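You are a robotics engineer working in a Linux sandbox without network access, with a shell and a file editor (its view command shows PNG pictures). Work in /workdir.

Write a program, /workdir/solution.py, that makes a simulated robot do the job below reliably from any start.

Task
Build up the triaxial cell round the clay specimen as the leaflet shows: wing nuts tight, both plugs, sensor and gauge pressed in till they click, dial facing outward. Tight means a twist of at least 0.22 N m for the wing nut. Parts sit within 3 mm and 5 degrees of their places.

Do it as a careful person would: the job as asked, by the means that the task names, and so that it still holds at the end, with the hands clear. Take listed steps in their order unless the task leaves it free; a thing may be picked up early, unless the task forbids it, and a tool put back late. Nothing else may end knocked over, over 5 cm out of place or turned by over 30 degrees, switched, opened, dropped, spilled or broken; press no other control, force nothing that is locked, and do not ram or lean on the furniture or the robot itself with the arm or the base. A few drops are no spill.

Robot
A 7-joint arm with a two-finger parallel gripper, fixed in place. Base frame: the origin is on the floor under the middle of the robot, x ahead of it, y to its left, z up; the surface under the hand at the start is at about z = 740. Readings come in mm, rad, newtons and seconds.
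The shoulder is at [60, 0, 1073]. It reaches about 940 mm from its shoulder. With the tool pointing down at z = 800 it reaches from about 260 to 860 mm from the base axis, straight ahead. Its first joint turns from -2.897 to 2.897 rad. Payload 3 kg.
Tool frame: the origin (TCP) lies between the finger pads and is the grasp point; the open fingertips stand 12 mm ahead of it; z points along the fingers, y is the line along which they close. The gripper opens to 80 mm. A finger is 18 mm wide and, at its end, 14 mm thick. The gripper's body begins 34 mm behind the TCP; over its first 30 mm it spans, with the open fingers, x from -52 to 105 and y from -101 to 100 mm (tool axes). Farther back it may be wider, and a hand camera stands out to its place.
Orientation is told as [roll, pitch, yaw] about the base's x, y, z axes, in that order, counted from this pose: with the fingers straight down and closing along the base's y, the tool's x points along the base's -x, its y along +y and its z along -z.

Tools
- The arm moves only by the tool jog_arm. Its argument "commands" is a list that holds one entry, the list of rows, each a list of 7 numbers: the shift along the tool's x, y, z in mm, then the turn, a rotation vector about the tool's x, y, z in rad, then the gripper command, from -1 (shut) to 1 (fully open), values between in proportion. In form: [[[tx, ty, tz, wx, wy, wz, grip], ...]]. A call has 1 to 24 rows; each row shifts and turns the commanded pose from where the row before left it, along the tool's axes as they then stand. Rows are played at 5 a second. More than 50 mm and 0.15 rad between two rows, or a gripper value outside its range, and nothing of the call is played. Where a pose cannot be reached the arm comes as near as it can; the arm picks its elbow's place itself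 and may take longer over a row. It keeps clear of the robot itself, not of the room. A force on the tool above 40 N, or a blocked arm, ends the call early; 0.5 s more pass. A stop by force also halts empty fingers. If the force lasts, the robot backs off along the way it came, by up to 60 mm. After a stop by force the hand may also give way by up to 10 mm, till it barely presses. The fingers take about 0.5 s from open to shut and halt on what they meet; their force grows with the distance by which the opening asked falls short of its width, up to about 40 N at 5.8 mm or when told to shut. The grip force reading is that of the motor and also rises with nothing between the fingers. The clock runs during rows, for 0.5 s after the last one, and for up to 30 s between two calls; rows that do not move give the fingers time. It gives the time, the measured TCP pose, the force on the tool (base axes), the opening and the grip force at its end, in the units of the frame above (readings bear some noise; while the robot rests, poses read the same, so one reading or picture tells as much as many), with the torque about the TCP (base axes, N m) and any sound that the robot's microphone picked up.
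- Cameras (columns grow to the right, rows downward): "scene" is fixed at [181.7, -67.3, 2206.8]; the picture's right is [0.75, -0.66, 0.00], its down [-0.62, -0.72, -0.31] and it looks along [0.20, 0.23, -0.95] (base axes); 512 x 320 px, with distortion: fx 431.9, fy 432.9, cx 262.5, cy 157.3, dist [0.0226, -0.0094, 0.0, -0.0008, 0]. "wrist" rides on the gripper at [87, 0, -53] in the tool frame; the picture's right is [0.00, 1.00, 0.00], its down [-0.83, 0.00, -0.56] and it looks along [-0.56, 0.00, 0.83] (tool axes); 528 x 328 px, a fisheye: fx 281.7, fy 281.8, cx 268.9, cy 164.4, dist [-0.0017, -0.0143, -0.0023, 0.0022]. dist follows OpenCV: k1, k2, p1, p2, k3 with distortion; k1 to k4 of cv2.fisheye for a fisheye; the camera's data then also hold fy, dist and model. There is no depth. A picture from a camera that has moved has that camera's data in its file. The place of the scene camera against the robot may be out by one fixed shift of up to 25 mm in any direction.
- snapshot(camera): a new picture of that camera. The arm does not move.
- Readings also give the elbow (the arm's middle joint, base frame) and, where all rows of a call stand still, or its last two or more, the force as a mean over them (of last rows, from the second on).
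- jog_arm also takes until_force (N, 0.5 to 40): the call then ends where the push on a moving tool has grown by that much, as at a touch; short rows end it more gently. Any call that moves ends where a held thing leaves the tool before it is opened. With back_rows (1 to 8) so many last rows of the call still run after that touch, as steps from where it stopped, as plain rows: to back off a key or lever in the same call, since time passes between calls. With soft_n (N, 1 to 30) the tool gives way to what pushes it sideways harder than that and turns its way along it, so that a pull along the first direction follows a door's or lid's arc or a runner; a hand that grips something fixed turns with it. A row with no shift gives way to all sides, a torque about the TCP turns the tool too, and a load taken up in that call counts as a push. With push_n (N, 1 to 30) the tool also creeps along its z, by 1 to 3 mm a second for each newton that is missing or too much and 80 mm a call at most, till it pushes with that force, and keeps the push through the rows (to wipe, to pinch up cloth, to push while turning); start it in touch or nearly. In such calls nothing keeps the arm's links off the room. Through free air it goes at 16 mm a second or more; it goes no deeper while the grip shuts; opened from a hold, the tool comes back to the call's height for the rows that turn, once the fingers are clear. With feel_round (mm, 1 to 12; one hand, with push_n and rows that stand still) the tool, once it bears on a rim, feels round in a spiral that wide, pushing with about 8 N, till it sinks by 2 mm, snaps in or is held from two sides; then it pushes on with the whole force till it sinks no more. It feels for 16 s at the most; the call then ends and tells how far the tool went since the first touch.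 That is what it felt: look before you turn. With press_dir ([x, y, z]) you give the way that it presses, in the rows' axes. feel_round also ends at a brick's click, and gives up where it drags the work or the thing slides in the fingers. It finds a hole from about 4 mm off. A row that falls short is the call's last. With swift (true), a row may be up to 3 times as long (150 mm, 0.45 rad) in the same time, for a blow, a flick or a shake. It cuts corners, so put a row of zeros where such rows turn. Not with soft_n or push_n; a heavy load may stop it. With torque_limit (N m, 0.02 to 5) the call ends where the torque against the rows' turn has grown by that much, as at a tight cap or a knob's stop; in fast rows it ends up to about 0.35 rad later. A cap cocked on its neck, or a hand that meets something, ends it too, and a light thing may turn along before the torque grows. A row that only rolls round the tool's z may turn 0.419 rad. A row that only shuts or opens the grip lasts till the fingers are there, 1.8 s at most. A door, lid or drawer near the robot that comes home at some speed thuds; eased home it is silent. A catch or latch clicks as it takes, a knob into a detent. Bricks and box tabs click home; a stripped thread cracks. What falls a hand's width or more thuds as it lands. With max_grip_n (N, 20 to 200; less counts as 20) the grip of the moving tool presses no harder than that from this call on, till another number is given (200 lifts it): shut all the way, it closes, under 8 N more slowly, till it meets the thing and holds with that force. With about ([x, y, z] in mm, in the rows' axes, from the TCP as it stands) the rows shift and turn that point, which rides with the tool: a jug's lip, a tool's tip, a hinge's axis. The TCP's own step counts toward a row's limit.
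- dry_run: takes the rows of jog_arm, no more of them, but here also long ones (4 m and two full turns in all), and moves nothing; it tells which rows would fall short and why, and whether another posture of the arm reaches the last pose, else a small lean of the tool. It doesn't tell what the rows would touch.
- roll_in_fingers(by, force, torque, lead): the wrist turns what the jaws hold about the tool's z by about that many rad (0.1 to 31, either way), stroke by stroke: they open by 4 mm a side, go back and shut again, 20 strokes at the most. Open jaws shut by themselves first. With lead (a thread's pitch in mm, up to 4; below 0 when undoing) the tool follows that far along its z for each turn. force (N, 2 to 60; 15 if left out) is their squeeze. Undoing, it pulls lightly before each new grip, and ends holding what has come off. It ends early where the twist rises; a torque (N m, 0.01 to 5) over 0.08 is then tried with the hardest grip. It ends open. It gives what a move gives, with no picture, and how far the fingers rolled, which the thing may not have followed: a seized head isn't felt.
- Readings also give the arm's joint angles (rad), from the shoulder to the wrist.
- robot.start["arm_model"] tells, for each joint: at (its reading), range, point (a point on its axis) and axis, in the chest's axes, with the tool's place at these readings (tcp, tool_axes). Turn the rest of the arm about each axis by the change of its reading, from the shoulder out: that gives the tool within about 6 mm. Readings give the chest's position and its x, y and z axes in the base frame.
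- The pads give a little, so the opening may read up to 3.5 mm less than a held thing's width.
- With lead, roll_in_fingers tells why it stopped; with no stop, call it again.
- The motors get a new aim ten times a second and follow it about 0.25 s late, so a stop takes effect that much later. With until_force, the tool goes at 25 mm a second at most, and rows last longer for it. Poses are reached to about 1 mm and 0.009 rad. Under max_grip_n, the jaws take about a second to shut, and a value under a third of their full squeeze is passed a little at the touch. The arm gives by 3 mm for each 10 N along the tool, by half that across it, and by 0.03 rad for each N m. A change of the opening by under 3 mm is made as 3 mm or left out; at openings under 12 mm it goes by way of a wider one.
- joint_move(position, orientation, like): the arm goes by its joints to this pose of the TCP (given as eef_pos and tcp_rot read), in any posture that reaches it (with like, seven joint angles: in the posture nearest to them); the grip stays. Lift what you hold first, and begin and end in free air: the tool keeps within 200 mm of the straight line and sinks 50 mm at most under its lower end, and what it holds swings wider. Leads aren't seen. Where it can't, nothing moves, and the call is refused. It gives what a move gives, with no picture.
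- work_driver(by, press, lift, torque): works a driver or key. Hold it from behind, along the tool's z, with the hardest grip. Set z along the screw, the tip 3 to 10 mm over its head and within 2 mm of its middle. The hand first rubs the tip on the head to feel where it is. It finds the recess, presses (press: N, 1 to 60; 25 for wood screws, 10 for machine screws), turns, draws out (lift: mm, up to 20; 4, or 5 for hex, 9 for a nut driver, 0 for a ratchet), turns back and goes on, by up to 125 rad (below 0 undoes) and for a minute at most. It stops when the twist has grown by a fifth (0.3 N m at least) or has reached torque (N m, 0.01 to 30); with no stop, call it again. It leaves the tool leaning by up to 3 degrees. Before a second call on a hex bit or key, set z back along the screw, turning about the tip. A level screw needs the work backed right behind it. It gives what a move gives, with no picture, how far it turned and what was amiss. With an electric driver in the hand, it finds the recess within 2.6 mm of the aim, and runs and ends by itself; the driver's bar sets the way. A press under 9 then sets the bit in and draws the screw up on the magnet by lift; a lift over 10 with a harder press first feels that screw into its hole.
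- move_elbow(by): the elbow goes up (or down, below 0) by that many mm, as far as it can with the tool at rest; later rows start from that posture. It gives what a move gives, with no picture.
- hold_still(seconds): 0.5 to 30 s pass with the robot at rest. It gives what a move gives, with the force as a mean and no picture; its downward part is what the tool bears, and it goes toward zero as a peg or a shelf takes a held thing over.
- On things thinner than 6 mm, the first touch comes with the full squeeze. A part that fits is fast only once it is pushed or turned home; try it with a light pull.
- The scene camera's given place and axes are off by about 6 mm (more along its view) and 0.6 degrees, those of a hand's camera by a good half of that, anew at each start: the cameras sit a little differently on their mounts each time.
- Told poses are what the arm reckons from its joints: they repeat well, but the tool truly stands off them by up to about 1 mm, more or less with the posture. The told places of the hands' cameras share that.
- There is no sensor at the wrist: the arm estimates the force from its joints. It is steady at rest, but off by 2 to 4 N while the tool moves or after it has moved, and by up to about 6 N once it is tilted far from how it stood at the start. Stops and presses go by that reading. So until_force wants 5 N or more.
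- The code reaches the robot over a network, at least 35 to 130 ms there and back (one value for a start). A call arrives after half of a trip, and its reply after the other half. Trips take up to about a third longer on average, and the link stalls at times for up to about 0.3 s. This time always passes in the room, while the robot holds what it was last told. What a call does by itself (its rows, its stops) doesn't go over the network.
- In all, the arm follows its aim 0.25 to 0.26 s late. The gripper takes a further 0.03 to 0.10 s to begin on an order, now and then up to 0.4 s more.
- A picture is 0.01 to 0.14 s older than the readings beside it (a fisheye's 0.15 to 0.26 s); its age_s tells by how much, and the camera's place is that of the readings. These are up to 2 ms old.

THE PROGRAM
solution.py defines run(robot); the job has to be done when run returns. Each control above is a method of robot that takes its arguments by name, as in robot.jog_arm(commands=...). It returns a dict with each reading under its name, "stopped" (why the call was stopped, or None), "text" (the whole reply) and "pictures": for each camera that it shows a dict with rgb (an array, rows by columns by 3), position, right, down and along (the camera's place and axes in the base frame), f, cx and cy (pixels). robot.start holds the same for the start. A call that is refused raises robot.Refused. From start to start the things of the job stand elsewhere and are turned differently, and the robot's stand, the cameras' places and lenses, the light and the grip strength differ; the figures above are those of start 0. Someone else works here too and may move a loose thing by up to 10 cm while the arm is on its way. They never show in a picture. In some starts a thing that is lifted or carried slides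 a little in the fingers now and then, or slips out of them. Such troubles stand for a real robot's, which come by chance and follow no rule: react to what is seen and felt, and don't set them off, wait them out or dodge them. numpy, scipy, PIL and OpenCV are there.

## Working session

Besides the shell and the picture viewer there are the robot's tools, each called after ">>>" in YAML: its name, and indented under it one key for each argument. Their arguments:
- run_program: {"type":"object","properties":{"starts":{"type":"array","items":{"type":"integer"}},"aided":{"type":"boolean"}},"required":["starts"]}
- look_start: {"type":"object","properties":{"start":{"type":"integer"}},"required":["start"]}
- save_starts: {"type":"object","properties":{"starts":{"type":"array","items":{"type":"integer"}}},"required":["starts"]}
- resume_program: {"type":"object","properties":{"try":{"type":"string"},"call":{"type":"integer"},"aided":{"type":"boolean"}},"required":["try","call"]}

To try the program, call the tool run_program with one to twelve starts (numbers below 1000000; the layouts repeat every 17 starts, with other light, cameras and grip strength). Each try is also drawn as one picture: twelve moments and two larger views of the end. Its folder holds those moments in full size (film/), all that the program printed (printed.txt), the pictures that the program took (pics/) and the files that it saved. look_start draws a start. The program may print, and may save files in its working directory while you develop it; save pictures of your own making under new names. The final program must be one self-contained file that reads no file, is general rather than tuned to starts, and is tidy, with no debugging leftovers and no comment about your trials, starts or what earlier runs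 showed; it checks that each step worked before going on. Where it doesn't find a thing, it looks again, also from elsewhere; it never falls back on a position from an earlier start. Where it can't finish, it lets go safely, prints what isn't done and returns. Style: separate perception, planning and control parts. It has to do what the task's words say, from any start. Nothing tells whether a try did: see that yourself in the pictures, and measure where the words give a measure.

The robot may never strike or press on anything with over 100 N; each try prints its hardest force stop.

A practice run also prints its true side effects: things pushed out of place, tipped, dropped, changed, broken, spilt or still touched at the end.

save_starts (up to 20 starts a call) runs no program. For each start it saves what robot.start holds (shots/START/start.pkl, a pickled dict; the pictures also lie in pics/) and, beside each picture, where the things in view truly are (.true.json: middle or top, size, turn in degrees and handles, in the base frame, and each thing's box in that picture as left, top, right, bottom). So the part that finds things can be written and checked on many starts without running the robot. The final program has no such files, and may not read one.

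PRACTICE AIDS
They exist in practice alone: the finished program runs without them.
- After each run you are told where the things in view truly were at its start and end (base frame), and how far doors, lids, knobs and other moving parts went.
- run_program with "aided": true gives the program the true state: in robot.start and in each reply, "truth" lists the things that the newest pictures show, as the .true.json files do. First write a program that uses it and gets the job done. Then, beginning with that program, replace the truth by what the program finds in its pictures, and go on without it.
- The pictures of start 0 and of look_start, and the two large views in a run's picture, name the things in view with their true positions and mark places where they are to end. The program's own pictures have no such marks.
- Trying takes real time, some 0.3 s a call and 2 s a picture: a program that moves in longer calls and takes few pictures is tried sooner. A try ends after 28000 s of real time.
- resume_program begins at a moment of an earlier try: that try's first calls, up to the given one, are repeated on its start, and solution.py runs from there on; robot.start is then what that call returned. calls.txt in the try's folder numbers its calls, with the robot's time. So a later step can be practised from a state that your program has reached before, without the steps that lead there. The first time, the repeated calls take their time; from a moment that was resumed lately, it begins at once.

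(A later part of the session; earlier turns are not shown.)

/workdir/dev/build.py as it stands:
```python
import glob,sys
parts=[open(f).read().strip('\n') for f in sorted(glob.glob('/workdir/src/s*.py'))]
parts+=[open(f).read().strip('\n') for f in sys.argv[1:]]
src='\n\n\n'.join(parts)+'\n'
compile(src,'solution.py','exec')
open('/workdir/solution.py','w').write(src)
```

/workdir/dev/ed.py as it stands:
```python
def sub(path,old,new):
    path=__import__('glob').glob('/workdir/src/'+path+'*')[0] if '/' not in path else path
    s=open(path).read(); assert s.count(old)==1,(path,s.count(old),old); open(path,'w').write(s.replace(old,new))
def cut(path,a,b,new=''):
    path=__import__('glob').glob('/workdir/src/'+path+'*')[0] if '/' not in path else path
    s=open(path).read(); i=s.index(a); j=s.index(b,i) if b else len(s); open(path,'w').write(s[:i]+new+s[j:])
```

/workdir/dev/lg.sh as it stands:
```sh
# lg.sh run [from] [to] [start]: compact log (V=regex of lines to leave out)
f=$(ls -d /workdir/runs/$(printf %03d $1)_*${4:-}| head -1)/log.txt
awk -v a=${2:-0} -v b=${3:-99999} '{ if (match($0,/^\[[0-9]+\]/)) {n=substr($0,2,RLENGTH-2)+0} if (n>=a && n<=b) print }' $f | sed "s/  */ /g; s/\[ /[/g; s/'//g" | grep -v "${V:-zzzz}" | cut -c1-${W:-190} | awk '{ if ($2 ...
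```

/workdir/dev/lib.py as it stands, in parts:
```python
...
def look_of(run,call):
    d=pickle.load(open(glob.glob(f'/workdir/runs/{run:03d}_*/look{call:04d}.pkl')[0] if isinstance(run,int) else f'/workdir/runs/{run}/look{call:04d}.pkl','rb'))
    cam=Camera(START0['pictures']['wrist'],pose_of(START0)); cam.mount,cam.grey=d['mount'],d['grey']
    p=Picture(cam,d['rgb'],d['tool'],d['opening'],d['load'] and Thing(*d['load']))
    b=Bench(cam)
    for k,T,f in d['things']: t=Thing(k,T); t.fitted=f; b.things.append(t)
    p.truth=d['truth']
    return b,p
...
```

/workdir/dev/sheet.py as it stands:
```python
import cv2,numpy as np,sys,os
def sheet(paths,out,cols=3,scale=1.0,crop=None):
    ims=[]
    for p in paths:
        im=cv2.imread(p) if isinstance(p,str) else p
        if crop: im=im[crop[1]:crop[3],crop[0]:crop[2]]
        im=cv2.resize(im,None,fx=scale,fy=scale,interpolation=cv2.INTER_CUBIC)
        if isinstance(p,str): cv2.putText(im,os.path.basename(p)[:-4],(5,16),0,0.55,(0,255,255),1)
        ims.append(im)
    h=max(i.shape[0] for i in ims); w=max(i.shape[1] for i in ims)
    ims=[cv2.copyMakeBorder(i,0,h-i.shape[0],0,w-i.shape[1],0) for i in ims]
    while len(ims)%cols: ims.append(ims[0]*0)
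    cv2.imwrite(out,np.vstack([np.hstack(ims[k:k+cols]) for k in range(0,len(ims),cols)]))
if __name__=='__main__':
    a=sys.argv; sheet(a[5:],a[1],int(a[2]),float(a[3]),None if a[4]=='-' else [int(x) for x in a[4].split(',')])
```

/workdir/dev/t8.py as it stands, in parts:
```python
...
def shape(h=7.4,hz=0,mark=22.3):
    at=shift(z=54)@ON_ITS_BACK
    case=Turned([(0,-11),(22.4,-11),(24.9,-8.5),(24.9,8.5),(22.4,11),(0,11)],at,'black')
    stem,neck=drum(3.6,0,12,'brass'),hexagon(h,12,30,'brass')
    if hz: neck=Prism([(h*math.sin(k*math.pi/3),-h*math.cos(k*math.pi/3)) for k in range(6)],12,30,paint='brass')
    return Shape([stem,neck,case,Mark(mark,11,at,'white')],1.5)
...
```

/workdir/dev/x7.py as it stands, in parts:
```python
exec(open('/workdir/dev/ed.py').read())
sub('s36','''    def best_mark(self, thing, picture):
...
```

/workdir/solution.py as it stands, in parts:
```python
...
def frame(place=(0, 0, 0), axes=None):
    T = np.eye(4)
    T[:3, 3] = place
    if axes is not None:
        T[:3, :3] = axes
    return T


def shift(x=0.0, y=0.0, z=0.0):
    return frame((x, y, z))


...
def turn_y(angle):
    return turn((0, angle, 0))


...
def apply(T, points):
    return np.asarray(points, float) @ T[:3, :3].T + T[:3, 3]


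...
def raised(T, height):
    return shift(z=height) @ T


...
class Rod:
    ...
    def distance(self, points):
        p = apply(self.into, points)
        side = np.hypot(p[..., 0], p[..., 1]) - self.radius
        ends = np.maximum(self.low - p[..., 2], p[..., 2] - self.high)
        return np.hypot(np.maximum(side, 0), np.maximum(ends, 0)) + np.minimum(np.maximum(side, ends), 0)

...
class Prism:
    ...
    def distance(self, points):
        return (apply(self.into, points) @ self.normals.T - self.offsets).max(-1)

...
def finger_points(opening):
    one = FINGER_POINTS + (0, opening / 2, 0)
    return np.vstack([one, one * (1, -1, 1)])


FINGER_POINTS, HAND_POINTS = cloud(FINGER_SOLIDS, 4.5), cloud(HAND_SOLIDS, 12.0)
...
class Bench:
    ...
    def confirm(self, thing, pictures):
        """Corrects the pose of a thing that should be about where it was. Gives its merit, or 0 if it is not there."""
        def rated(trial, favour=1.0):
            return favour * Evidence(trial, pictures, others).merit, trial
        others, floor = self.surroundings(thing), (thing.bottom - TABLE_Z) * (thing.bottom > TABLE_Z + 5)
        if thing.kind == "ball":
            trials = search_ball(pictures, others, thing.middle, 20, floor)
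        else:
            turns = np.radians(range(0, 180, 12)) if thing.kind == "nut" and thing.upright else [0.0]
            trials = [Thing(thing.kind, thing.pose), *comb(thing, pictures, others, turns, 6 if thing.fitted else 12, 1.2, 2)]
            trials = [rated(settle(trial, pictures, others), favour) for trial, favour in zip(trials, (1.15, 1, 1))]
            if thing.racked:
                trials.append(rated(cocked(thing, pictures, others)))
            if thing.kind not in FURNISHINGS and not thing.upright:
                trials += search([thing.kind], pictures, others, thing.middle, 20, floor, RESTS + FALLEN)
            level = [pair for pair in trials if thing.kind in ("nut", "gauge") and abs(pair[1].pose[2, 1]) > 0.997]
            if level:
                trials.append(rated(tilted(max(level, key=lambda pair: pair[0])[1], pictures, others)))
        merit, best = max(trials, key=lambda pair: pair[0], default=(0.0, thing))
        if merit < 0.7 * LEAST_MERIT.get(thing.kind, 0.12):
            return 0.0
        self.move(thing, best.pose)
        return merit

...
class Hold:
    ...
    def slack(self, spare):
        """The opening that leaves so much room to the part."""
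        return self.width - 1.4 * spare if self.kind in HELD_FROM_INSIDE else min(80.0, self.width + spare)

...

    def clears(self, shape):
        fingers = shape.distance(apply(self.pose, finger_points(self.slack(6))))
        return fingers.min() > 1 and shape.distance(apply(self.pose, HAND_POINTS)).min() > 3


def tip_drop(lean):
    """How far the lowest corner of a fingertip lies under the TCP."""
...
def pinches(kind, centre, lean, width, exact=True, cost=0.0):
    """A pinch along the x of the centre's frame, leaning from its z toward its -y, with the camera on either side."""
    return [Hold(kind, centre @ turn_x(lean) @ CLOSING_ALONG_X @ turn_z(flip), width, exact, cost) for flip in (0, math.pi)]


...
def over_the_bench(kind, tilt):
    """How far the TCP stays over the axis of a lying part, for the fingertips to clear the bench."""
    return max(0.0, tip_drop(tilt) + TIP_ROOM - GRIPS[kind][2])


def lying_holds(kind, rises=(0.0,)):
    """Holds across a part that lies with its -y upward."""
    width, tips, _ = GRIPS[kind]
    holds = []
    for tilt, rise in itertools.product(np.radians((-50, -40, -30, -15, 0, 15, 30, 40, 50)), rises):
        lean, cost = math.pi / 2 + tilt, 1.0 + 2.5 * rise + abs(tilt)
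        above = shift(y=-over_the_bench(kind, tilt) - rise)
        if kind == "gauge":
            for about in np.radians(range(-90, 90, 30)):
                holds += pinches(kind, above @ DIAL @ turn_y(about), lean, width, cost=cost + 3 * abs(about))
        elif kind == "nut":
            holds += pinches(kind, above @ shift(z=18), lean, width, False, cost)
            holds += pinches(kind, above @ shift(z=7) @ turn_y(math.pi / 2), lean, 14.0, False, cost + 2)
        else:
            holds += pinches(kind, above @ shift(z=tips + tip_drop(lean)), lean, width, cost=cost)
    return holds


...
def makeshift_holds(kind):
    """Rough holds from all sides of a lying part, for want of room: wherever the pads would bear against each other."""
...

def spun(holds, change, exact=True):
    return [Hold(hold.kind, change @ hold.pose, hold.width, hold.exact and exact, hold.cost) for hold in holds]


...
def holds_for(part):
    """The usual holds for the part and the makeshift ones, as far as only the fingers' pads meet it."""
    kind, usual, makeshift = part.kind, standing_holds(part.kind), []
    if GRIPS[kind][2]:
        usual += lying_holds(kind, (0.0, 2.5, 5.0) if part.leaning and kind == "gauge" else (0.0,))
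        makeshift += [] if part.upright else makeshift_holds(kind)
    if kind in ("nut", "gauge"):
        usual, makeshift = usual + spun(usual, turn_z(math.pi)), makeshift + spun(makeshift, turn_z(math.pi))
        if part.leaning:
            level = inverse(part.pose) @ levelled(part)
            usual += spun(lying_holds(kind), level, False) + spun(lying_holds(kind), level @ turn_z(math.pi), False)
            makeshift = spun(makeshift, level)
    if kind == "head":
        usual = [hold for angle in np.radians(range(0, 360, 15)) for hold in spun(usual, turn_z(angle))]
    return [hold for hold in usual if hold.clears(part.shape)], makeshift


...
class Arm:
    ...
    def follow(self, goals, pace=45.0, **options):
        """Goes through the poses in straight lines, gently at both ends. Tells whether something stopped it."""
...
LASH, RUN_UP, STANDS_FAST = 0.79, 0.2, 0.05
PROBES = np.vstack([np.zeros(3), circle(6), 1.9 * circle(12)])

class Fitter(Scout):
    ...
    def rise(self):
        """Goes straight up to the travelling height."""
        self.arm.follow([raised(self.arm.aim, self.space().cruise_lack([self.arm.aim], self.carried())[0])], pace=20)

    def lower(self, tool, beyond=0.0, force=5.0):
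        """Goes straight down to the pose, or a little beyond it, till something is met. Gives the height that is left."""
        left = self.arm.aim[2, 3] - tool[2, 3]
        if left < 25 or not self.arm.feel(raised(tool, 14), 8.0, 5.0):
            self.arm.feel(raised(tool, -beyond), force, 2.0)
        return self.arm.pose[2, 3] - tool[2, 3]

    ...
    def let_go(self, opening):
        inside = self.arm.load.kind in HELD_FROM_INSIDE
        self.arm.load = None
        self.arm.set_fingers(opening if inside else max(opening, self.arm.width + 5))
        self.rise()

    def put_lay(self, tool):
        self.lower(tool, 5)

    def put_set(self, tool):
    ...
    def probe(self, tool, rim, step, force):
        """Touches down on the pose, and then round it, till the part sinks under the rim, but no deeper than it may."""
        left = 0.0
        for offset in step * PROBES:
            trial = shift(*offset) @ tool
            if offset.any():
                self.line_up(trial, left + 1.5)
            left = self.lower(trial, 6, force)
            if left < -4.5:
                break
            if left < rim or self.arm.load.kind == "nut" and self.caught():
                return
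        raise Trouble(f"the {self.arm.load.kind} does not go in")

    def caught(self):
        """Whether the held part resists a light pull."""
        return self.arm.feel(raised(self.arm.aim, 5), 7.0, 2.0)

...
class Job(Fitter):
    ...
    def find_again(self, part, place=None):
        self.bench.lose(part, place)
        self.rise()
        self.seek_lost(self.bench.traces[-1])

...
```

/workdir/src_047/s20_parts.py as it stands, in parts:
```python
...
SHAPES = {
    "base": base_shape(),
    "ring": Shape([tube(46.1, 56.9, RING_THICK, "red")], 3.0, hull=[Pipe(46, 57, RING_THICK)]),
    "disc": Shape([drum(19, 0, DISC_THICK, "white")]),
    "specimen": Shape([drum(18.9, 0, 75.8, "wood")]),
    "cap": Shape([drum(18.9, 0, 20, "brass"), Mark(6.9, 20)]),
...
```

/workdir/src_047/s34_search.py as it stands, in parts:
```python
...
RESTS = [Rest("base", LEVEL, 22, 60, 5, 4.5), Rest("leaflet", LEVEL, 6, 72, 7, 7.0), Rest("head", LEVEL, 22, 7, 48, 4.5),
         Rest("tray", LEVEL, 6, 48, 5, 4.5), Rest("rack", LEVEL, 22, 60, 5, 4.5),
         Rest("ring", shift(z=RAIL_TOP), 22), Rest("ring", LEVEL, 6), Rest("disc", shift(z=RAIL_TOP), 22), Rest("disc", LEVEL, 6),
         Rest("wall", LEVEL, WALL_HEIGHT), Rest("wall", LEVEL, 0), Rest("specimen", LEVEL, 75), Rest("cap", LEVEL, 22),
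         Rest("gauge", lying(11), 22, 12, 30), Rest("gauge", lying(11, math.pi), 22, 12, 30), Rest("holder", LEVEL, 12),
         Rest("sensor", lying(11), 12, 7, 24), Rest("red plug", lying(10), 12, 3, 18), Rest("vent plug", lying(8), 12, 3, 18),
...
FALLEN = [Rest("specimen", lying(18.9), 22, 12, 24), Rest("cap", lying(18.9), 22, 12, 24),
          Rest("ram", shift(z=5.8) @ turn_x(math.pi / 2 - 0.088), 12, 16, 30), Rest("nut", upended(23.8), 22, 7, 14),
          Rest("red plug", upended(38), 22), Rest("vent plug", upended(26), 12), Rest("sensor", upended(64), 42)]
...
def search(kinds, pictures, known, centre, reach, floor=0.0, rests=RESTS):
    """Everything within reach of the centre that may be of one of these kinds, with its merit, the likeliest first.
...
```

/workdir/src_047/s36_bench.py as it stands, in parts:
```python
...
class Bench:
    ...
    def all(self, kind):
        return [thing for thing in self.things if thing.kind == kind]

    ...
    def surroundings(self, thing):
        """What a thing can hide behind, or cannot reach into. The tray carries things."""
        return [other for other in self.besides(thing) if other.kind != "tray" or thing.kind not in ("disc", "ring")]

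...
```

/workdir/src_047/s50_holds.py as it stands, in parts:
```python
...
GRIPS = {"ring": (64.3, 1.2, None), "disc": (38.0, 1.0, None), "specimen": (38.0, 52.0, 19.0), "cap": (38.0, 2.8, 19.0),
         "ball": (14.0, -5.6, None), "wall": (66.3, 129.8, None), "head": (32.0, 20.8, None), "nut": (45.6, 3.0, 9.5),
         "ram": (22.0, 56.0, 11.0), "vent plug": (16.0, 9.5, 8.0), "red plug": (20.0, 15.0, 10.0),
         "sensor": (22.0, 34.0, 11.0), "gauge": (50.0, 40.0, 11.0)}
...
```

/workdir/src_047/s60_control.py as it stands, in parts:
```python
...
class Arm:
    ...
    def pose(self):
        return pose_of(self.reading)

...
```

```bash
cd /workdir && N=14 W=160 bash dev/lg.sh 47 1624 1700 127; cat dev/lib.py | head -40; cat > dev/t49.py <<'E'
exec(open('/workdir/dev/lib.py').read())
print({k:round(SHAPES[k].size) for k in GRIPS})
for c in (1562,1569,1572,1624):
    b,p=look_of('047_start127',c); t=[x for x in b.all('sensor')][0]; others=b.surroundings(t)
    for reach in (20,30,40):
        t0=time.time(); r=search(['sensor'],[p],others,t.middle,reach,0,RESTS+FALLEN)
        print(c,reach,t.middle,[(round(m,2),x.middle,x.pose[:2,2].round(1)) for m,x in r[:2]],round(time.time()-t0,1))
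E
python3 dev/t49.py
```

```text
[1624] confirm sensor 0.15 moved [0.9 -3.7 -0. ] 3.142 TB [20. 3. 0.] t90 y-81
[1627] confirm sensor 0.28 moved [-0.3 -0. 0. ] 0.001 TB [20.3 3. -0. ] t90 y-81 | L-0.0 [-0.20.3]
[1634] picked True 20.8
[1639] in hand sensor TB [0.6 0.1 20.7] t180 y155
[1639] confirm head 0.22 moved [-0. 1.9 -0. ] 0.016 TB [0.9 -1. 0.2] t0 y-46
[1642] in hand sensor TB [1. -0.3 21.3] t180 y154
[1642] confirm base 0.0 moved [0. 0. 0.] 0.0 TB [0.6 -2.1 0.8] t0 y-45
[1642] TROUBLE place the base is not where it was
[1642] PUT BACK
[1648] in hand sensor TB [20.5 2.7 -0.5] t90 y-81
[1651] in hand sensor TB [20.9 3.2 -0.1] t90 y-81 | L0.1 [-0.2-0.
[1657] LOOK ROUND [430. 367.7 766. ]
[1671] confirm base 0.53 moved [-0. -2.1 0. ] 0.018 TB [0.4 0.3 0.8] t0 y-45
import glob,pickle,sys,time,os
for f in sorted(glob.glob('/workdir/src/s*.py')): exec(compile(open(f).read(),f,'exec'))
sys.path.insert(0,'/workdir/dev')
from sheet import sheet
np.set_printoptions(precision=2,suppress=True,linewidth=170)
def survey_of(n):
    shots,truth,start=pickle.load(open(glob.glob(f'/workdir/runs/*_start{n}/survey.pkl')[0],'rb'))
    cam=Camera(start['pictures']['wrist'],pose_of(start))
    return cam,{k:Picture(cam,d['rgb'],pose_of(l),l['width']) for k,l,d in shots},truth,start
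NAMES={'cell base':'base','red sealing ring':'ring','porous disc':'disc','clay specimen':'specimen','brass loading cap':'cap','steel ball':'ball','clear cell wall':'wall','blue cell head':'head','loading ram':'ram','wing nut':'nut','yellow vent plug':'vent plug','blue pressure sensor':'sensor','pressure gauge':'gauge','red blanking plug':'red plug','ball holder':'holder','ribbed parts board':'tray'}
def true_things(truth):
    out=[]
    for t in truth:
        k=NAMES.get(t['name'])
        if k is None: continue
        c=np.array(t['centre']); y=math.radians(t['yaw']); sh=SHAPES[k]
        if t['tilt']>45: R=turn_z(y if k in('nut','gauge') else y-math.pi/2)@turn_x(math.pi/2)
        else: R=turn_z(y)
        T=frame(c)@R@frame(-sh.middle)
        if any(o.kind==k and np.linalg.norm(o.middle-c)<5 for o in out): continue
        out.append(Thing(k,T))
    return out
STARTS=[n for n in range(51,68) if n!=64]
def crop(p,things,centre,half=30,scale=4,others=(),gain=1.3):
    c=p.project(np.array(centre)[None])[0]; M=np.array([[scale,0,scale*(half-c[0])],[0,scale,scale*(half-c[1])]])
    im=cv2.warpAffine(np.clip(p.rgb[:,:,::-1]*gain,0,255).astype(np.uint8),M,(int(2*half*scale),)*2,flags=cv2.INTER_CUBIC)
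    for t in things:
        o=Outline(p,t,others)
        for u,v in o.pixels@M[:,:2].T+M[:,2]: cv2.circle(im,(int(round(u)),int(round(v))),0,(0,255,0),-1)
    return im
def label(im,s): cv2.putText(im,s,(3,12),0,0.42,(0,255,255),1); return im
def tour_of(n):
    d=pickle.load(open(sorted(glob.glob(f'/workdir/runs/*_start{n}/tour.pkl'))[-1],'rb'))
    cam=Camera(d['start']['pictures']['wrist'],pose_of(d['start'])); cam.mount,cam.grey=d['mount'],d['grey']
    b=Bench(cam); b.things=[Thing(*x) for x in d['things']]
    return b,[Picture(cam,*x) for x in d['pictures']],[Picture(cam,*x) for x in d['fingers']],d['start']
def truth_of(n):
    if n==64:
        L=[('cell base',397,402,837,-46),('red sealing ring',159,434,759,0),('porous disc',33,480,760,0),('porous disc',74,538,760,0),('clay specimen',645,231,778,0),('brass loading cap',215,289,750,0),('steel ball',327,153,747,0),('clear cell wall',272,554,812,0),('blue cell head',175,784,763,-82),('loading ram',486,299,778,0),('wing nut',609,279,749,-92),('wing nut',453,90,749,-3),('wing nut',527,107,749,-14),('wing nut',609,-49,749,-88),('yellow vent plug',361,119,748,-42),('blue pressure sensor',563,36,751,164),('pressure gauge',725,66,751,5)]
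        return true_things([dict(name=a,centre=(x,y,z),yaw=w,tilt=90*any(k in a for k in('nut','plug','sensor','gauge'))) for a,x,y,z,w in L])
{'ring': 57, 'disc': 19, 'specimen': 42, 'cap': 21, 'ball': 7, 'wall': 89, 'head': 90, 'nut': 24, 'ram': 39, 'vent plug': 14, 'red plug': 20, 'sensor': 33, 'gauge': 41}
1562 20 [622.87 -19.22 751.  ] [(np.float64(0.13), array([665.76, -23.96, 751.  ]), array([1. , 0.2])), (np.float64(0.03), array([649.12, -27.27, 751.  ]), array([-1. , -0.2]))] 0.3
1562 30 [622.87 -19.22 751.  ] [(np.float64(0.13), array([665.78, -23.93, 751.  ]), array([1. , 0.2])), (np.float64(0.03), array([589.18, -66.85, 751.  ]), array([ 0.9, -0.4]))] 0.6
1562 40 [622.87 -19.22 751.  ] [(np.float64(0.13), array([665.76, -23.98, 751.  ]), array([1. , 0.2])), (np.float64(0.03), array([593.23, -62.07, 751.  ]), array([-0.9,  0.4]))] 0.6
1569 20 [665.72 -23.97 751.  ] [(np.float64(0.14), array([665.09, -24.29, 751.  ]), array([1. , 0.2])), (np.float64(0.04), array([674.62, -22.82, 751.  ]), array([-1. , -0.2]))] 0.3
1569 30 [665.72 -23.97 751.  ] [(np.float64(0.3), array([686.88, -21.02, 751.  ]), array([-1. , -0.1])), (np.float64(0.14), array([665.1 , -24.29, 751.  ]), array([1. , 0.2]))] 0.6
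1569 40 [665.72 -23.97 751.  ] [(np.float64(0.32), array([686.86, -20.82, 751.  ]), array([-1. , -0.2])), (np.float64(0.14), array([665.1 , -24.29, 751.  ]), array([1. , 0.2]))] 0.9
1572 20 [665.21 -24.24 751.  ] [(np.float64(0.38), array([685.83, -20.58, 751.  ]), array([-1. , -0.2])), (np.float64(0.18), array([664.42, -23.88, 751.  ]), array([1. , 0.2]))] 0.3
1572 30 [665.21 -24.24 751.  ] [(np.float64(0.34), array([686.23, -20.17, 751.  ]), array([-1. , -0.1])), (np.float64(0.18), array([664.56, -23.88, 751.  ]), array([1. , 0.2]))] 0.3
1572 40 [665.21 -24.24 751.  ] [(np.float64(0.38), array([685.93, -20.58, 751.  ]), array([-1. , -0.2])), (np.float64(0.18), array([664.57, -23.11, 751.  ]), array([1. , 0.1]))] 0.3
1624 20 [665.05 -24.28 751.  ] [(np.float64(0.15), array([665.97, -27.99, 751.  ]), array([1. , 0.2])), (np.float64(0.04), array([686.42, -23.58, 773.25]), array([0., 0.]))] 0.3
1624 30 [665.05 -24.28 751.  ] [(np.float64(0.15), array([665.95, -28.  , 751.  ]), array([1. , 0.2])), (np.float64(0.04), array([686.1 , -24.28, 773.25]), array([-0., -0.]))] 0.3
1624 40 [665.05 -24.28 751.  ] [(np.float64(0.34), array([687.67, -24.23, 751.  ]), array([-1. , -0.2])), (np.float64(0.15), array([665.97, -27.99, 751.  ]), array([1. , 0.2]))] 0.6
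```

```bash
cd /workdir && cat src/s34_search.py | sed -n 1,200p
```

```text
# ============================================================================
# Perception, 3: finding things
# ============================================================================

def lying(axis_height, roll=0.0):
    return shift(z=axis_height) @ ON_ITS_BACK @ turn_z(roll)


def upended(length):
    return shift(z=length) @ turn_x(math.pi)


class Rest:
    """A way in which a kind of thing rests, and its look from above at the height where it shows best."""

    def __init__(self, kind, pose, level, headings=1, turns=1, cell=2.4):
        self.kind, self.level, self.cell = kind, level, cell
        self.headings = np.arange(headings) * 2 * math.pi / headings
        self.turns = np.arange(turns) * 2 * math.pi / turns if turns >= headings else np.linspace(-1, 1, turns) * math.pi / headings
        eye = apply(inverse(pose), (0.1, 0.2, 5000))
        (points, tangents), (spots, paints) = SHAPES[kind].outline(eye), SHAPES[kind].coat(eye)
        points, tangents, spots = apply(pose, points), tangents @ pose[:3, :3].T, apply(pose, spots)
        near = (np.abs(points[:, 2] - level) < 5 * cell) & (np.abs(tangents[:, 2]) < 0.9)
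        anchor = (points[near].min(0) + points[near].max(0)) * (0.5, 0.5, 0)
        self.pose, self.points = frame(-anchor) @ pose, points[near] - anchor
        self.normals = unit(np.cross(tangents[near], UP))
        near = np.abs(spots[:, 2] - level) < 5 * cell
        self.spots = {paint: spots[near & (paints == paint)] - anchor for paint in sorted(set(paints[near]))}
        self.size = float(np.hypot(*self.points[:, :2].T).max())

    def kernel(self, points, weights):
        half = int(self.size / self.cell) + 2
        kernel = np.zeros((2 * half + 1, 2 * half + 1), np.float32)
        cells = np.clip(np.rint(points[:, :2] / self.cell).astype(int) + half, 0, 2 * half)
        np.add.at(kernel, (cells[:, 1], cells[:, 0]), weights)
        return kernel

    def merit(self, plan, yaw):
        """For each cell of the plan, how well the thing would fit there with this heading."""
        spin = turn_z(yaw)
        points, ways = apply(spin, self.points), doubled(apply(spin, self.normals)) / len(self.points)
        layers = [(plan.edges[k], self.kernel(points, ways[:, k])) for k in (0, 1)]
        layers += [(plan.busy, self.kernel(points, 0.3 / len(points)))] * (self.kind == "nut")
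        total = sum(len(spots) ** 0.25 for spots in self.spots.values())
        layers += [(plan.painted(paint), self.kernel(apply(spin, spots), 0.5 * len(spots) ** -0.75 / total))
                   for paint, spots in self.spots.items()]
        return sum(cv2.filter2D(layer, -1, kernel, borderType=cv2.BORDER_CONSTANT) for layer, kernel in layers)

    def candidates(self, plan, centre, reach, count):
        """The thing at its likeliest places on the plan."""
        allowed, things = plan.within(centre, reach), []
        places, merits = plan.places[allowed], np.array([self.merit(plan, yaw)[allowed] for yaw in self.headings])
        best = merits.max(0)
        least = max(0.03, 0.3 * best.max(initial=0))
        while len(things) < count and best.max(initial=0) > least:
            k = best.argmax()
            things.append(Thing(self.kind, shift(*places[k], TABLE_Z) @ turn_z(self.headings[merits[:, k].argmax()]) @ self.pose))
            best[np.linalg.norm(places - places[k], axis=1) < self.size + 4] = -1
        return things


LEVEL = np.eye(4)
WORK_AREA = (-100, -1000), (1150, 1000)
RESTS = [Rest("base", LEVEL, 22, 60, 5, 4.5), Rest("leaflet", LEVEL, 6, 72, 7, 7.0), Rest("head", LEVEL, 22, 7, 48, 4.5),
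         Rest("tray", LEVEL, 6, 48, 5, 4.5), Rest("rack", LEVEL, 22, 60, 5, 4.5),
         Rest("ring", shift(z=RAIL_TOP), 22), Rest("ring", LEVEL, 6), Rest("disc", shift(z=RAIL_TOP), 22), Rest("disc", LEVEL, 6),
         Rest("wall", LEVEL, WALL_HEIGHT), Rest("wall", LEVEL, 0), Rest("specimen", LEVEL, 75), Rest("cap", LEVEL, 22),
         Rest("gauge", lying(11), 22, 12, 30), Rest("gauge", lying(11, math.pi), 22, 12, 30), Rest("holder", LEVEL, 12),
         Rest("sensor", lying(11), 12, 7, 24), Rest("red plug", lying(10), 12, 3, 18), Rest("vent plug", lying(8), 12, 3, 18),
         Rest("nut", lying(9.5), 12, 16, 24), Rest("nut", shift(z=14.1) @ turn_x(2.09), 12, 16, 24),
         Rest("nut", LEVEL, 12, 7, 14), Rest("ram", LEVEL, 75)]
FALLEN = [Rest("specimen", lying(18.9), 22, 12, 24), Rest("cap", lying(18.9), 22, 12, 24),
          Rest("ram", shift(z=5.8) @ turn_x(math.pi / 2 - 0.088), 12, 16, 30), Rest("nut", upended(23.8), 22, 7, 14),
          Rest("red plug", upended(38), 22), Rest("vent plug", upended(26), 12), Rest("sensor", upended(64), 42)]


class Plan:
    """Pictures laid together as a view from above, which is true for whatever lies at one height."""

    def __init__(self, pictures, known, window, level, cell):
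        self.corner, self.cell = np.array(window[0], float), cell
        columns, rows = 8 * np.ceil(np.subtract(window[1], window[0]) / (8 * cell)).astype(int)
        coarse = np.mgrid[-4.5:rows + 8:8, -4.5:columns + 8:8][::-1].transpose(1, 2, 0) * cell + self.corner
        coarse = np.dstack([coarse, np.full(coarse.shape[:2], TABLE_Z + level)])
        sums = np.zeros((rows, columns, 7), np.float32)
        for picture in pictures:
            sight, pixels = picture.eye - coarse, picture.project(coarse)
            worth = np.maximum(sight[..., 2], 0) ** 4 / (sight ** 2).sum(-1) ** 3 * 300 ** 2
            left, top, wide, high = cv2.boundingRect((picture.shows(pixels) & (worth > 0.03)).astype(np.uint8))
            if not wide:
                continue
            left, top, right, bottom = max(left - 2, 0), max(top - 2, 0), left + wide + 2, top + high + 2
            spread = np.dstack([pixels, worth])[top:bottom, left:right].astype(np.float32)
            x, y, worth = cv2.split(cv2.resize(spread, None, fx=8, fy=8)[8:-8, 8:-8])
            worth *= cv2.remap(uncovered(picture, known, level), x, y, cv2.INTER_NEAREST)
            tones, standout = (cv2.remap(image, x, y, cv2.INTER_LINEAR, borderMode=cv2.BORDER_REPLICATE)
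                               for image in (picture.tones, picture.standout))
            layers = cv2.merge([edge_field(tones, picture.floor * 1.2), tones, standout.astype(np.float32), np.ones_like(worth)])
            sums[8 * top:8 * top + len(x), 8 * left:8 * left + x.shape[1]] += layers * worth[..., None]
        self.seen = sums[..., 6] > 0.03
        self.places = np.dstack(np.meshgrid(*(np.float32(low + cell * np.arange(count)) for low, count in zip(self.corner, (columns, rows)))))
        means = np.divide(sums, np.maximum(sums[..., 6:], 0.03), out=sums)
        self.edges = cv2.split(cv2.GaussianBlur(means[..., :2], (0, 0), 0.6))
        self.busy = cv2.magnitude(*self.edges)
        self.tints, self.paints = pictures[0].camera.tints(means[..., 2:5], means[..., 5]), {}

    def within(self, centre, reach):
        """The cells that are seen, within reach of the centre, and not on the robot's own foot."""
        near = np.linalg.norm(self.places - centre[:2], axis=-1) < reach
        return self.seen & near & (np.linalg.norm(self.places, axis=-1) > 270)

    def painted(self, paint):
        if paint not in self.paints:
            self.paints[paint] = (likeness(self.tints, paint) * self.seen).astype(np.float32)
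        return self.paints[paint]


def uncovered(picture, things, level):
    """Which pixels show neither the hand nor one of these things, where it would hide what lies at this level."""
    covered = np.zeros_like(picture.free)
    for thing in things:
        for lump in thing.shape.lumps:
            points = apply(thing.pose, lump)
            seen = apply(inverse(picture.pose), points[points[:, 2] > TABLE_Z + level - 30])
            seen = seen[seen[:, 2] > 0.2 * np.linalg.norm(seen, axis=1)]
            if len(seen) > 2:
                pixels = np.rint(picture.camera.pixels(seen)).astype(np.int32)
                cv2.fillConvexPoly(covered, cv2.convexHull(pixels), 1)
    return picture.free & (1 - cv2.dilate(covered, np.ones((5, 5), np.uint8)))


def outside(things, places):
    """How far the places lie outside the part of the bench that the things take up."""
    if len(things) < 4:
        return np.zeros(places.shape[:-1])
    points = np.vstack([apply(thing.pose, thing.shape.skin) for thing in things])
    sides = ConvexHull(points[points[:, 2] < TABLE_Z + 25, :2]).equations
    return functools.reduce(np.maximum, (places[..., :2] @ side[:2] + side[2] for side in sides))


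def window_round(centre, reach):
    return np.maximum(centre[:2] - reach, WORK_AREA[0]), np.minimum(centre[:2] + reach, WORK_AREA[1])


def search_ball(pictures, known, centre, reach, floor=0.0):
    """The polished ball has no outline to speak of. It shows as a small, sharp glint with little round it."""
    found, cell = [], 0.7 if reach < 50 else 1.5
    plan = Plan(pictures, known, window_round(centre, reach + 25), floor + 9.7, cell)

    def mean(layer, radius, hole=0.0):
        kernel = disk(radius / cell).astype(np.float32)
        if hole:
            kernel -= np.pad(disk(hole / cell), (len(kernel) - len(disk(hole / cell))) // 2)
        return cv2.filter2D(layer.astype(np.float32), -1, kernel / kernel.sum())

    glint = plan.painted("steel") * np.clip(plan.tints[..., 1] / 0.1 + 1.5, 0, 1)
    core = mean(glint, 4.6)
    roundness = mean(plan.busy, 7) - np.hypot(*(mean(layer, 7) for layer in plan.edges))
    merit = np.sqrt(np.maximum(core * roundness, 0)) * np.exp(-2 * mean(plan.busy, 14, 10)) * mean(plan.seen, 11) ** 3
    merit *= plan.within(centre, reach)
    merit /= 1 + (np.maximum(outside(known, plan.places), 0) / 180) ** 2
    while len(found) < 3 and merit.max() > 0.05:
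        near = np.linalg.norm(plan.places - plan.places[np.unravel_index(merit.argmax(), merit.shape)], axis=-1)
        place = np.average(plan.places[near < 6], axis=0, weights=np.maximum(core[near < 6] - 0.7 * core[near < 6].max(), 0))
        found.append((float(merit.max()), Thing("ball", shift(*place, TABLE_Z + floor + 7))))
        merit[near < 20] = 0
    return found


def refined(rest, rough, pictures, known):
    """The poses near a rough one in which the thing fits the pictures best, with their merits."""
    views, span = best_views(rough, pictures), 4 + min(0.8 * rest.size, 18) * (len(rest.turns) > 1)
    if not views:
        return
    for thing in comb(rough, views[:3], known, rest.turns, span, 0.5 + 0.55 * rest.cell, 1 + len(rest.turns) // 12):
        if len(rest.turns) > 1:
            thing = comb(thing, views[:3], known, np.diff(rest.turns[:2]) * np.linspace(-0.7, 0.7, 5), 3, 1)[0]
        settle(thing, views, known, reaches=(rest.cell + 0.6, 2, 1.5))
        if all(overlap(thing, other) < 4 for other in known):
            yield Evidence(thing, views, known).merit, thing


def search(kinds, pictures, known, centre, reach, floor=0.0, rests=RESTS):
    """Everything within reach of the centre that may be of one of these kinds, with its merit, the likeliest first.

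    The floor is the height over the bench of what the things rest on.
    """
    if not pictures:
        return []
    if kinds == ["ball"]:
        return search_ball(pictures, known, centre, reach, floor)
    found, window = [], window_round(centre, reach + max(SHAPES[kind].size for kind in kinds))
    rests = [rest for rest in rests if rest.kind in kinds]
    for level, cell in {(rest.level, rest.cell) for rest in rests}:
        plan = Plan(pictures, known, window, floor + level, cell)
        for rest in (rest for rest in rests if (rest.level, rest.cell) == (level, cell)):
            for rough in rest.candidates(plan, centre, reach, 2 + 3 * kinds.count(rest.kind) + 4 * (len(rest.turns) < 9)):
                found += refined(rest, Thing(rest.kind, raised(rough.pose, floor)), pictures, known)
        del plan
    return sorted(found, key=lambda pair: -pair[0])
```

```bash
cd /workdir && cat > dev/e48.py <<'E'
exec(open('/workdir/dev/ed.py').read())
sub('s50','''    def clears(self, shape):
        fingers = shape.distance(apply(self.pose, finger_points(self.slack(6))))
        return fingers.min() > 1 and shape.distance(apply(self.pose, HAND_POINTS)).min() > 3
''','''    def clears(self, shape):
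        """Whether only the pads meet the part. A nut that is taken endwise gives way to the fingers."""
        endwise = self.kind == "nut" and abs(self.pose[2, 1]) > 0.85
        fingers = shape.distance(apply(self.pose, finger_points(self.slack(6))))
        return (endwise or fingers.min() > 1) and shape.distance(apply(self.pose, HAND_POINTS)).min() > 3
''')
sub('s50','''            holds += pinches(kind, above @ shift(z=7) @ turn_y(math.pi / 2), lean, 14.0, False, cost + 2)
''','')
sub('s50','''def spun(holds, change, exact=True):''','''def makeshift_nut_holds():
    """Slanted edges slip off the pads. So a nut is taken across a wing, over both tips, or by its foot and its notch."""
    holds = [hold for hold in makeshift_holds("nut") if not 15 < hold.width < 45]
    for tilt, about in itertools.product(np.radians(range(-30, 31, 15)), repeat=2):
        centre = shift(0, -over_the_bench("nut", tilt), 18) @ turn_y(math.pi / 2 + about) @ shift(11)
        holds += pinches("nut", centre, math.pi / 2 + tilt, 14.0, False, 3 + abs(tilt) + 3 * abs(about))
    return holds


def spun(holds, change, exact=True):''')
sub('s50','''        makeshift += [] if part.upright else makeshift_holds(kind)
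''','''        if not part.upright:
            makeshift += makeshift_nut_holds() if kind == "nut" else makeshift_holds(kind)
''')
sub('s36','''                trials += search([thing.kind], pictures, others, thing.middle, 20, floor, RESTS + FALLEN)
''','''                reach = max(20, 1.2 * thing.shape.size)
                trials += search([thing.kind], pictures, others, thing.middle, reach, floor, RESTS + FALLEN)
''')
sub('s64','''            left = self.lower(trial, 6, force)
            if left < -4.5:
''','''            left = self.lower(trial, 6, force)
            if left >= rim and self.give_way():
                left = self.lower(raised(self.arm.aim, tool[2, 3] - self.arm.aim[2, 3]), 6, force)
            if left < -4.5:
''')
sub('s64','''    def caught(self):''','''    def give_way(self):
        """Where the mouth of a hole pushes the held part sideways, the hand follows. Tells whether it had to."""
        push = np.r_[self.arm.reading["force"][:2], 0]
        if np.linalg.norm(push) < 11:
            return False
        self.arm.follow([frame(GIVE * push) @ self.arm.aim])
        return True

    def caught(self):''')
sub('s64','''PROBES = np''','''GIVE = 0.15
PROBES = np''')
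sub('s66','''            self.arm.load = None
            self.find_again(part, self.arm.pose[:3, 3])
''','''            self.arm.load = None
            if transfer.stand.way == "press" and self.arm.clicked:
                part.pose, part.racked = transfer.end, False
                self.rise()
                return True
            self.find_again(part, self.arm.pose[:3, 3])
''')
E
python3 dev/e48.py && python3 dev/build.py && python3 dev/t47.py 2>&1 | head -5; awk 'length>120{n++} length>130{m++} END{print n,m,NR}' solution.py; grep CHECKPOINT runs/047_start130/log.txt | tail -5; grep -c "SLID\|slipped" runs/047_start130/log.txt; grep -n "SLID\|slipped" runs/047_start130/log.txt | cut -c1-100; grep -h "until_force" runs/04[167]*/log.txt | python3 -c "
import sys,re
for l in sys.stdin:
    m=re.search(r'F \[([-\d.]+), ([-\d.]+), ([-\d.]+)\]',l)
    if m and (float(m[1])**2+float(m[2])**2)**.5>8: print(l[:130].rstrip())
" | head -30
```

```text
3.8338746915214816 [(14.0, np.float64(3.8)), (14.0, np.float64(3.8)), (14.0, np.float64(4.6)), (14.0, np.float64(4.6))] 0
[711.99 365.3  757.57] [  6.44 -32.37   0.  ] -0.8253356149096783 0.8738038539886475
[670.24 303.21 749.49] 8.661938442712184 (array([697.17, 285.19, 757.53]), array([-44.07,  29.45,   0.  ]), np.float64(-0.8253356149096783))
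[676.34 297.05 749.12] inf (array([711.38, 273.83, 758.22]), array([-27.44,  18.33,   0.  ]), np.float64(-0.8253356149096783))
[687.49 271.67 749.03] 13.13025119094328 (array([720.44, 298.49, 756.01]), array([-27.44, -18.33,   0.  ]), np.float64(-0.955336489125606))
57 9 2956
[1386] CHECKPOINT vent plug t 2521.5 cpu 478
[1422] CHECKPOINT loading ram t 2571.4 cpu 480
[1488] CHECKPOINT red plug t 2657.6 cpu 483
[1899] CHECKPOINT gauge t 3284.9 cpu 786
[1928] CHECKPOINT sensor t 3332.7 cpu 789
3
152:[491] TROUBLE place the part slipped out of the fingers
258:[888] in hand gauge SLID [ 0.3 -0.   1.2] 0.0 nominal TB [-0.7 -0.9 -1.3] t90 y-122 fit TB [-0.4
504:[1547] TROUBLE put_back the part slipped out of the fingers
[1545]    jog_ until_force=10.0 [404.7 -74.  829.1] F [-4.1, -16.4, 0.2] w 49.3 ['stopped in row 5: touch']
```

```bash
cd /workdir && awk 'length>120{print FILENAME":"FNR":"$0}' src/*.py | sed 's#src/##; s#_[a-z]*.py##'
```

```text
s10:262:        return np.vstack([self.radius * (math.cos(a) * circle(16) + math.sin(a) * UP) for a in np.linspace(-1.5, 1.5, 9)])
s20:14:RACKED = {"vent plug": (3.5, 8.0), "red plug": (4.5, STEM), "sensor": (4.5, STEM), "gauge": (4.5, STEM), "ram": (6.4, 20.0)}
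s20:29:    return Turned([(inner, 0), (outer, 0), (outer, height), (inner, height), (inner, 0), (outer, 0)], None, paint, False)
s20:49:    pieces = [Turned([(88, 0), (88, PLATE_TOP - 2), (86, PLATE_TOP), (45, PLATE_TOP), (45, BOSS_TOP - 3), (42, BOSS_TOP),
s30:32:        return np.concatenate([np.log(np.maximum(np.exp(tones) - 17, 1) / (self.grey + 8)), standout[..., None] / np.float32(255)], -1)
s32:62:             ((9.55, 16.2, -8), (9.55, 23.4, -19)), ((9.55, 8.5, -8), (9.55, 15.6, -19)), ((6, 7.9, -6.2), (-6, 7.9, -6.2))]
s32:89:        change = np.linalg.solve(rows.T @ (rows * trust[:, None]) + stiffness, rows.T @ (trust * offsets) + stiffness @ pull)
s32:185:    poses += [frame(thing.middle) @ turn(0.25 * axis) @ frame(-thing.middle) @ thing.pose for axis in circle(6 * fallen)]
s32:214:        return outline.agreement()[apply(inverse(trial.pose), outline.points)[:, 2] < 26].sum() if len(outline.points) else 0
s32:215:    trials = [Thing(gauge.kind, gauge.pose @ DIAL @ turn_y(angle) @ inverse(DIAL)) for angle in np.linspace(-0.4, 0.4, 81)]
s32:241:    moved = np.linalg.norm(np.subtract(*(picture.project(apply(t.pose, best.shape.skin)) for t in (best, expected))), axis=1)
s32:273:        seen += [(Outline(picture, thing, things), k) for k, (thing, views) in enumerate(sightings) for picture in views]
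s34:19:        self.turns = np.arange(turns) * 2 * math.pi / turns if turns >= headings else np.linspace(-1, 1, turns) * math.pi / headings
s34:57:            things.append(Thing(self.kind, shift(*places[k], TABLE_Z) @ turn_z(self.headings[merits[:, k].argmax()]) @ self.pose))
s34:64:RESTS = [Rest("base", LEVEL, 22, 60, 5, 4.5), Rest("leaflet", LEVEL, 6, 72, 7, 7.0), Rest("head", LEVEL, 22, 7, 48, 4.5),
s34:66:         Rest("ring", shift(z=RAIL_TOP), 22), Rest("ring", LEVEL, 6), Rest("disc", shift(z=RAIL_TOP), 22), Rest("disc", LEVEL, 6),
s34:69:         Rest("sensor", lying(11), 12, 7, 24), Rest("red plug", lying(10), 12, 3, 18), Rest("vent plug", lying(8), 12, 3, 18),
s34:98:            layers = cv2.merge([edge_field(tones, picture.floor * 1.2), tones, standout.astype(np.float32), np.ones_like(worth)])
s34:101:        self.places = np.dstack(np.meshgrid(*(np.float32(low + cell * np.arange(count)) for low, count in zip(self.corner, (columns, rows)))))
s34:164:        place = np.average(plan.places[near < 6], axis=0, weights=np.maximum(core[near < 6] - 0.7 * core[near < 6].max(), 0))
s34:197:            for rough in rest.candidates(plan, centre, reach, 2 + 3 * kinds.count(rest.kind) + 4 * (len(rest.turns) < 9)):
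s36:78:        floors = [(None, 0.0)] + [(thing, thing.pose[2, 3] + top - TABLE_Z) for thing in self.things for top in TOPS.get(thing.kind, ())
s36:85:            found += [(merit * self.trust(thing), thing) for merit, thing in search([kind], pictures, known, *area, floor, rests)
s36:141:            trials = [Thing(thing.kind, thing.pose), *comb(thing, pictures, others, turns, 6 if thing.fitted else 12, 1.2, 2)]
s36:174:        for thing in [thing for thing in self.things if np.linalg.norm((thing.middle - place)[:2]) < reach + thing.shape.size]:
s36:216:        plain = [thing for thing in self.things if thing.kind in ("base", "head", "rack", "ring", "disc", "cap", "holder")]
s36:217:        calibrate(self.camera, finger_pictures, [(t, best_views(t, pictures, 5)) for t in plain], self.things, (2.5, 2, 1.5))
s42:43:        if poses is not None and kinematics.solve(poses, q)[1].min() > -0.2 and not space.crowds_robot(poses[2:-2]).any():
s42:100:    """Of these tool poses, the one that leaves fingers, hand and arm the most room just over it, and leans the least."""
s42:104:    return poses[np.argmax(2 * np.sqrt(grades) + 10 * np.minimum(room, 0.4) - 5 * (space.arm_lack(q) > -5) - 8 * poses[:, 2, 2])]
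s50:48:    return [Hold(kind, centre @ turn_x(lean) @ CLOSING_ALONG_X @ turn_z(flip), width, exact, cost) for flip in (0, math.pi)]
s50:57:            holds += pinches(kind, shift(z=HUB_TIPS + tip_drop(lean)) @ turn_z(math.pi / 2), lean, 19.0, lean == 0, cost)
s50:94:            narrow, met, wide = (points[(np.abs(points[:, 0]) < 9 + more) & (points[:, 2] < TIP_AHEAD + more)] for more in (-2, 0, 2))
s50:103:                holds += pinches(kind, centre @ shift(-(low + high) / 2), math.pi / 2 + tilt, round(high - low), False, cost)
s50:108:    """Slanted edges slip off the pads. So a nut is taken across a wing, over both tips, or by its foot and its notch."""
s52:28:            *[Seat(f"wing nut {k + 1}", "nut", "head", (*place, HEAD_TOP), "screw", 7.0) for k, place in enumerate(ROD_PLACES)],
s52:36:TOPPLING = [shift(z=9.5 * abs(math.sin(tilt))) @ turn_x(tilt) @ spin for tilt in (0.0, -0.22, 0.22, -0.48, 0.48) for spin in HALF_TURNS]
s52:125:        stands = [Stand(rack.pose @ shift(x, 0, RACK_TOP - RACKED[kind][1]) @ yaw, own_spins(kind, LEVEL), "slide", rack, 4.0)
s52:126:                  for x, radius in RACK_HOLES if radius == RACKED[kind][0] for yaw in (ANY_SPIN if kind == "gauge" else [LEVEL])]
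s52:134:        fine = (tools[:, 2, 2] < 0.1) & (np.linalg.norm(tools[:, :3, 3] - 207 * tools[:, :3, 2] - space.kinematics.shoulder, axis=1) < 810)
s52:139:                cost = extra + CRAMPED[space.grade(tools[chosen], np.vstack([finger_points(opening), finger_points(width)]))]
s52:157:        costs, openings = (values.reshape(-1, len(poses)) for values in self.ease(tools, self.holds * (len(tools) // len(poses))))
s52:178:        """The poses between which the shut fingers push the part to where it is easier to take. None if there are none."""
s52:186:            costs += weight * (space.lack([frame(share * push) @ part.pose for push in pushes], part.shape.skin, margin) > 2)
s52:202:        """The first transfer on the way to the goal, or to any other place if there is no goal. None if there is none."""
s52:206:            start.costs = start.costs + [15 * (gap(pose @ hold.pose, tool)[1] < 0.4) for hold, (pose, _) in zip(self.holds, start.ends)]
s52:217:        return Transfer(self.holds[h], start.ends[h], stands[k], stands[k].ends[h], totals[k, h]) if np.isfinite(totals[k, h]) else None
s62:19:        loose = [thing.kind for thing in things if not thing.fitted and thing.kind not in FURNISHINGS and not self.arm.load]
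s62:21:        return Space(self.kinematics, things, max([28.0 if self.arm.load else 80.0] + heights), 35.0 * bool(self.bench.missing()))
s62:127:        """Looks down on the spots, and then closely at whatever may be a thing of this kind. Gives the thing, or None."""
s62:133:        for spot in [spot for k, spot in enumerate(suspects) if all(math.dist(spot, other) > 25 for other in suspects[:k])][:3]:
s62:147:        """Looks for a missing thing round the places where one was lost, and then all over the bench. Gives it, or None."""
s62:158:        pictures = self.look_from(ring_of_views(self.kinematics, azimuths, np.clip(self.kinematics.radius(place), 400, 620), 0.0))
s64:20:        """Goes straight down to the pose, or a little beyond it, till something is met. Gives the height that is left."""
s64:232:        """From over a nut, the fingers go down beside its hub and up to its wings. In the end they stand square again."""
s66:74:        """Shoves a part that will not be taken to a better place, unless it would topple or roll off, and finds it anew."""
s66:148:            return self.stands_right(part, min(apply(part.pose, 49.5 * circle(4) + WALL_HEIGHT * UP), key=self.kinematics.radius))
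```

```bash
cd /workdir && cp -r src src_pre_wrap && cp solution.py dev/pre_wrap.py && sed -n 260,262p src/s10*; sed -n 49,52p src/s20*; sed -n 30,32p src/s30*; sed -n 60,62p src/s32*;  sed -n 211,217p src/s32*; sed -n 240,242p src/s32*; sed -n 272,274p src/s32*; sed -n 41,44p src/s42*; sed -n 99,104p src/s42*; sed -n 15,22p src/s62*; sed -n 126,160p src/s62*
```

```text
    def skin(self, spacing):
        return np.vstack([self.radius * (math.cos(a) * circle(16) + math.sin(a) * UP) for a in np.linspace(-1.5, 1.5, 9)])
    pieces = [Turned([(88, 0), (88, PLATE_TOP - 2), (86, PLATE_TOP), (45, PLATE_TOP), (45, BOSS_TOP - 3), (42, BOSS_TOP),
                      (19, BOSS_TOP), (19, PEDESTAL_TOP - 1), (18, PEDESTAL_TOP), (0, PEDESTAL_TOP)], paint="grey"),
              block((-77.2, 77.2), (-140, -92.5), (0, 22.5), paint="grey")]
    pieces += [Turned([(3.9, PLATE_TOP), (3.9, ROD_TOP - 0.5), (0, ROD_TOP - 0.5)], shift(*place))
    def tints(self, tones, standout):
        """Red, green and blue as logarithms against the bench's grey, and how much the place stands out."""
        return np.concatenate([np.log(np.maximum(np.exp(tones) - 17, 1) / (self.grey + 8)), standout[..., None] / np.float32(255)], -1)

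    LINES = [((8.8, 9.3, 7), (8.8, 9.3, -4)), ((8.8, 14.25, 7), (8.8, 14.25, -4)), ((8.8, 2, 9.4), (8.8, 13.2, 9.4)),
             ((9.55, 16.2, -8), (9.55, 23.4, -19)), ((9.55, 8.5, -8), (9.55, 15.6, -19)), ((6, 7.9, -6.2), (-6, 7.9, -6.2))]
    """The pads do not fix how a gauge is turned about the middle of its round case, but its stem shows that."""
    def stem_merit(trial):
        outline = Outline(picture, trial)
        return outline.agreement()[apply(inverse(trial.pose), outline.points)[:, 2] < 26].sum() if len(outline.points) else 0
    trials = [Thing(gauge.kind, gauge.pose @ DIAL @ turn_y(angle) @ inverse(DIAL)) for angle in np.linspace(-0.4, 0.4, 81)]
    merits = np.convolve(list(map(stem_merit, trials)), (0.25, 0.5, 0.25), "same")
    return trials[merits.argmax()] if merits.max() > max(13, 1.1 * merits[40] + 3) else gauge
    best = trials[k] if swings else Thing(expected.kind, poses[k])
    moved = np.linalg.norm(np.subtract(*(picture.project(apply(t.pose, best.shape.skin)) for t in (best, expected))), axis=1)
    clear = merits[k] > (0.25 if swings else 0.12) and np.percentile(moved, 80) > 3.5 and best.kind != "ball"
        seen = [(FingerOutline(picture), None) for picture in finger_pictures]
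        seen += [(Outline(picture, thing, things), k) for k, (thing, views) in enumerate(sightings) for picture in views]
        blocks, found = [], []
        poses[0], poses[-1] = start, goal
        poses = cleared(space, poses, joints, carried, hugging)
        if poses is not None and kinematics.solve(poses, q)[1].min() > -0.2 and not space.crowds_robot(poses[2:-2]).any():
            yield list(poses)
def easiest(space, poses, opening):
    """Of these tool poses, the one that leaves fingers, hand and arm the most room just over it, and leans the least."""
    poses = np.array(poses)
    q, room = space.kinematics.reach(poses)
    grades = space.grade(lifted(poses, np.full(len(poses), 3.0)), finger_points(opening))
    return poses[np.argmax(2 * np.sqrt(grades) + 10 * np.minimum(room, 0.4) - 5 * (space.arm_lack(q) > -5) - 8 * poses[:, 2, 2])]

        The empty hand also keeps over whatever someone may move meanwhile. A load is carried low, lest it fall far.
        """
        things = [thing for thing in self.bench.things if thing not in (self.arm.load, without)]
        loose = [thing.kind for thing in things if not thing.fitted and thing.kind not in FURNISHINGS and not self.arm.load]
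        heights = [float(np.ptp(SHAPES[kind].skin[:, 2])) for kind in loose + self.bench.missing()]
        return Space(self.kinematics, things, max([28.0 if self.arm.load else 80.0] + heights), 35.0 * bool(self.bench.missing()))

    def seek_round(self, kind, spots, centre, reach):
        """Looks down on the spots, and then closely at whatever may be a thing of this kind. Gives the thing, or None."""
        bench = self.bench
        self.arm.set_fingers(80)
        pictures = self.look_at([spot for spot in spots if 240 < self.kinematics.radius(spot) < 950])
        bench.review(pictures, centre, 0.6 * reach)
        suspects = [thing.middle for merit, thing in bench.suspects(kind, pictures, centre, reach) if merit > 0.03]
        for spot in [spot for k, spot in enumerate(suspects) if all(math.dist(spot, other) > 25 for other in suspects[:k])][:3]:
            close = [picture for side in (-0.9, 0.0, 0.9) for picture in self.look_at([spot], side)]
            if thing := bench.adopt(kind, close, spot):
                return thing
        return None

    def seek_lost(self, trace):
        kind, place = trace
        thing = self.seek_round(kind, place + 75 * circle(4), place, 190)
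        if thing:
            self.bench.traces = [other for other in self.bench.traces if other is not trace]
        return thing

    def seek(self, kind):
        """Looks for a missing thing round the places where one was lost, and then all over the bench. Gives it, or None."""
        for trace in [trace for trace in self.bench.traces[::-1] if trace[0] == kind]:
            if thing := self.seek_lost(trace):
                return thing
        grid = np.mgrid[-60:1000:130, -1000:1000:130, TABLE_Z:TABLE_Z + 1].reshape(3, -1).T
        return self.seek_round(kind, grid[outside(self.bench.footprint, grid) < 130], self.kinematics.shoulder, 950)

    def look_round(self, place):
        """Finds out anew what stands round a place, from high enough to be clear of a cell that has been moved."""
        self.arm.set_fingers(80)
        azimuths = self.kinematics.azimuth(place) + np.array([-0.25, 0.0, 0.25])
        pictures = self.look_from(ring_of_views(self.kinematics, azimuths, np.clip(self.kinematics.radius(place), 400, 620), 0.0))
        self.bench.review(pictures, place, 100)
        self.bench.find(self.bench.missing(), pictures, place, 220)
```

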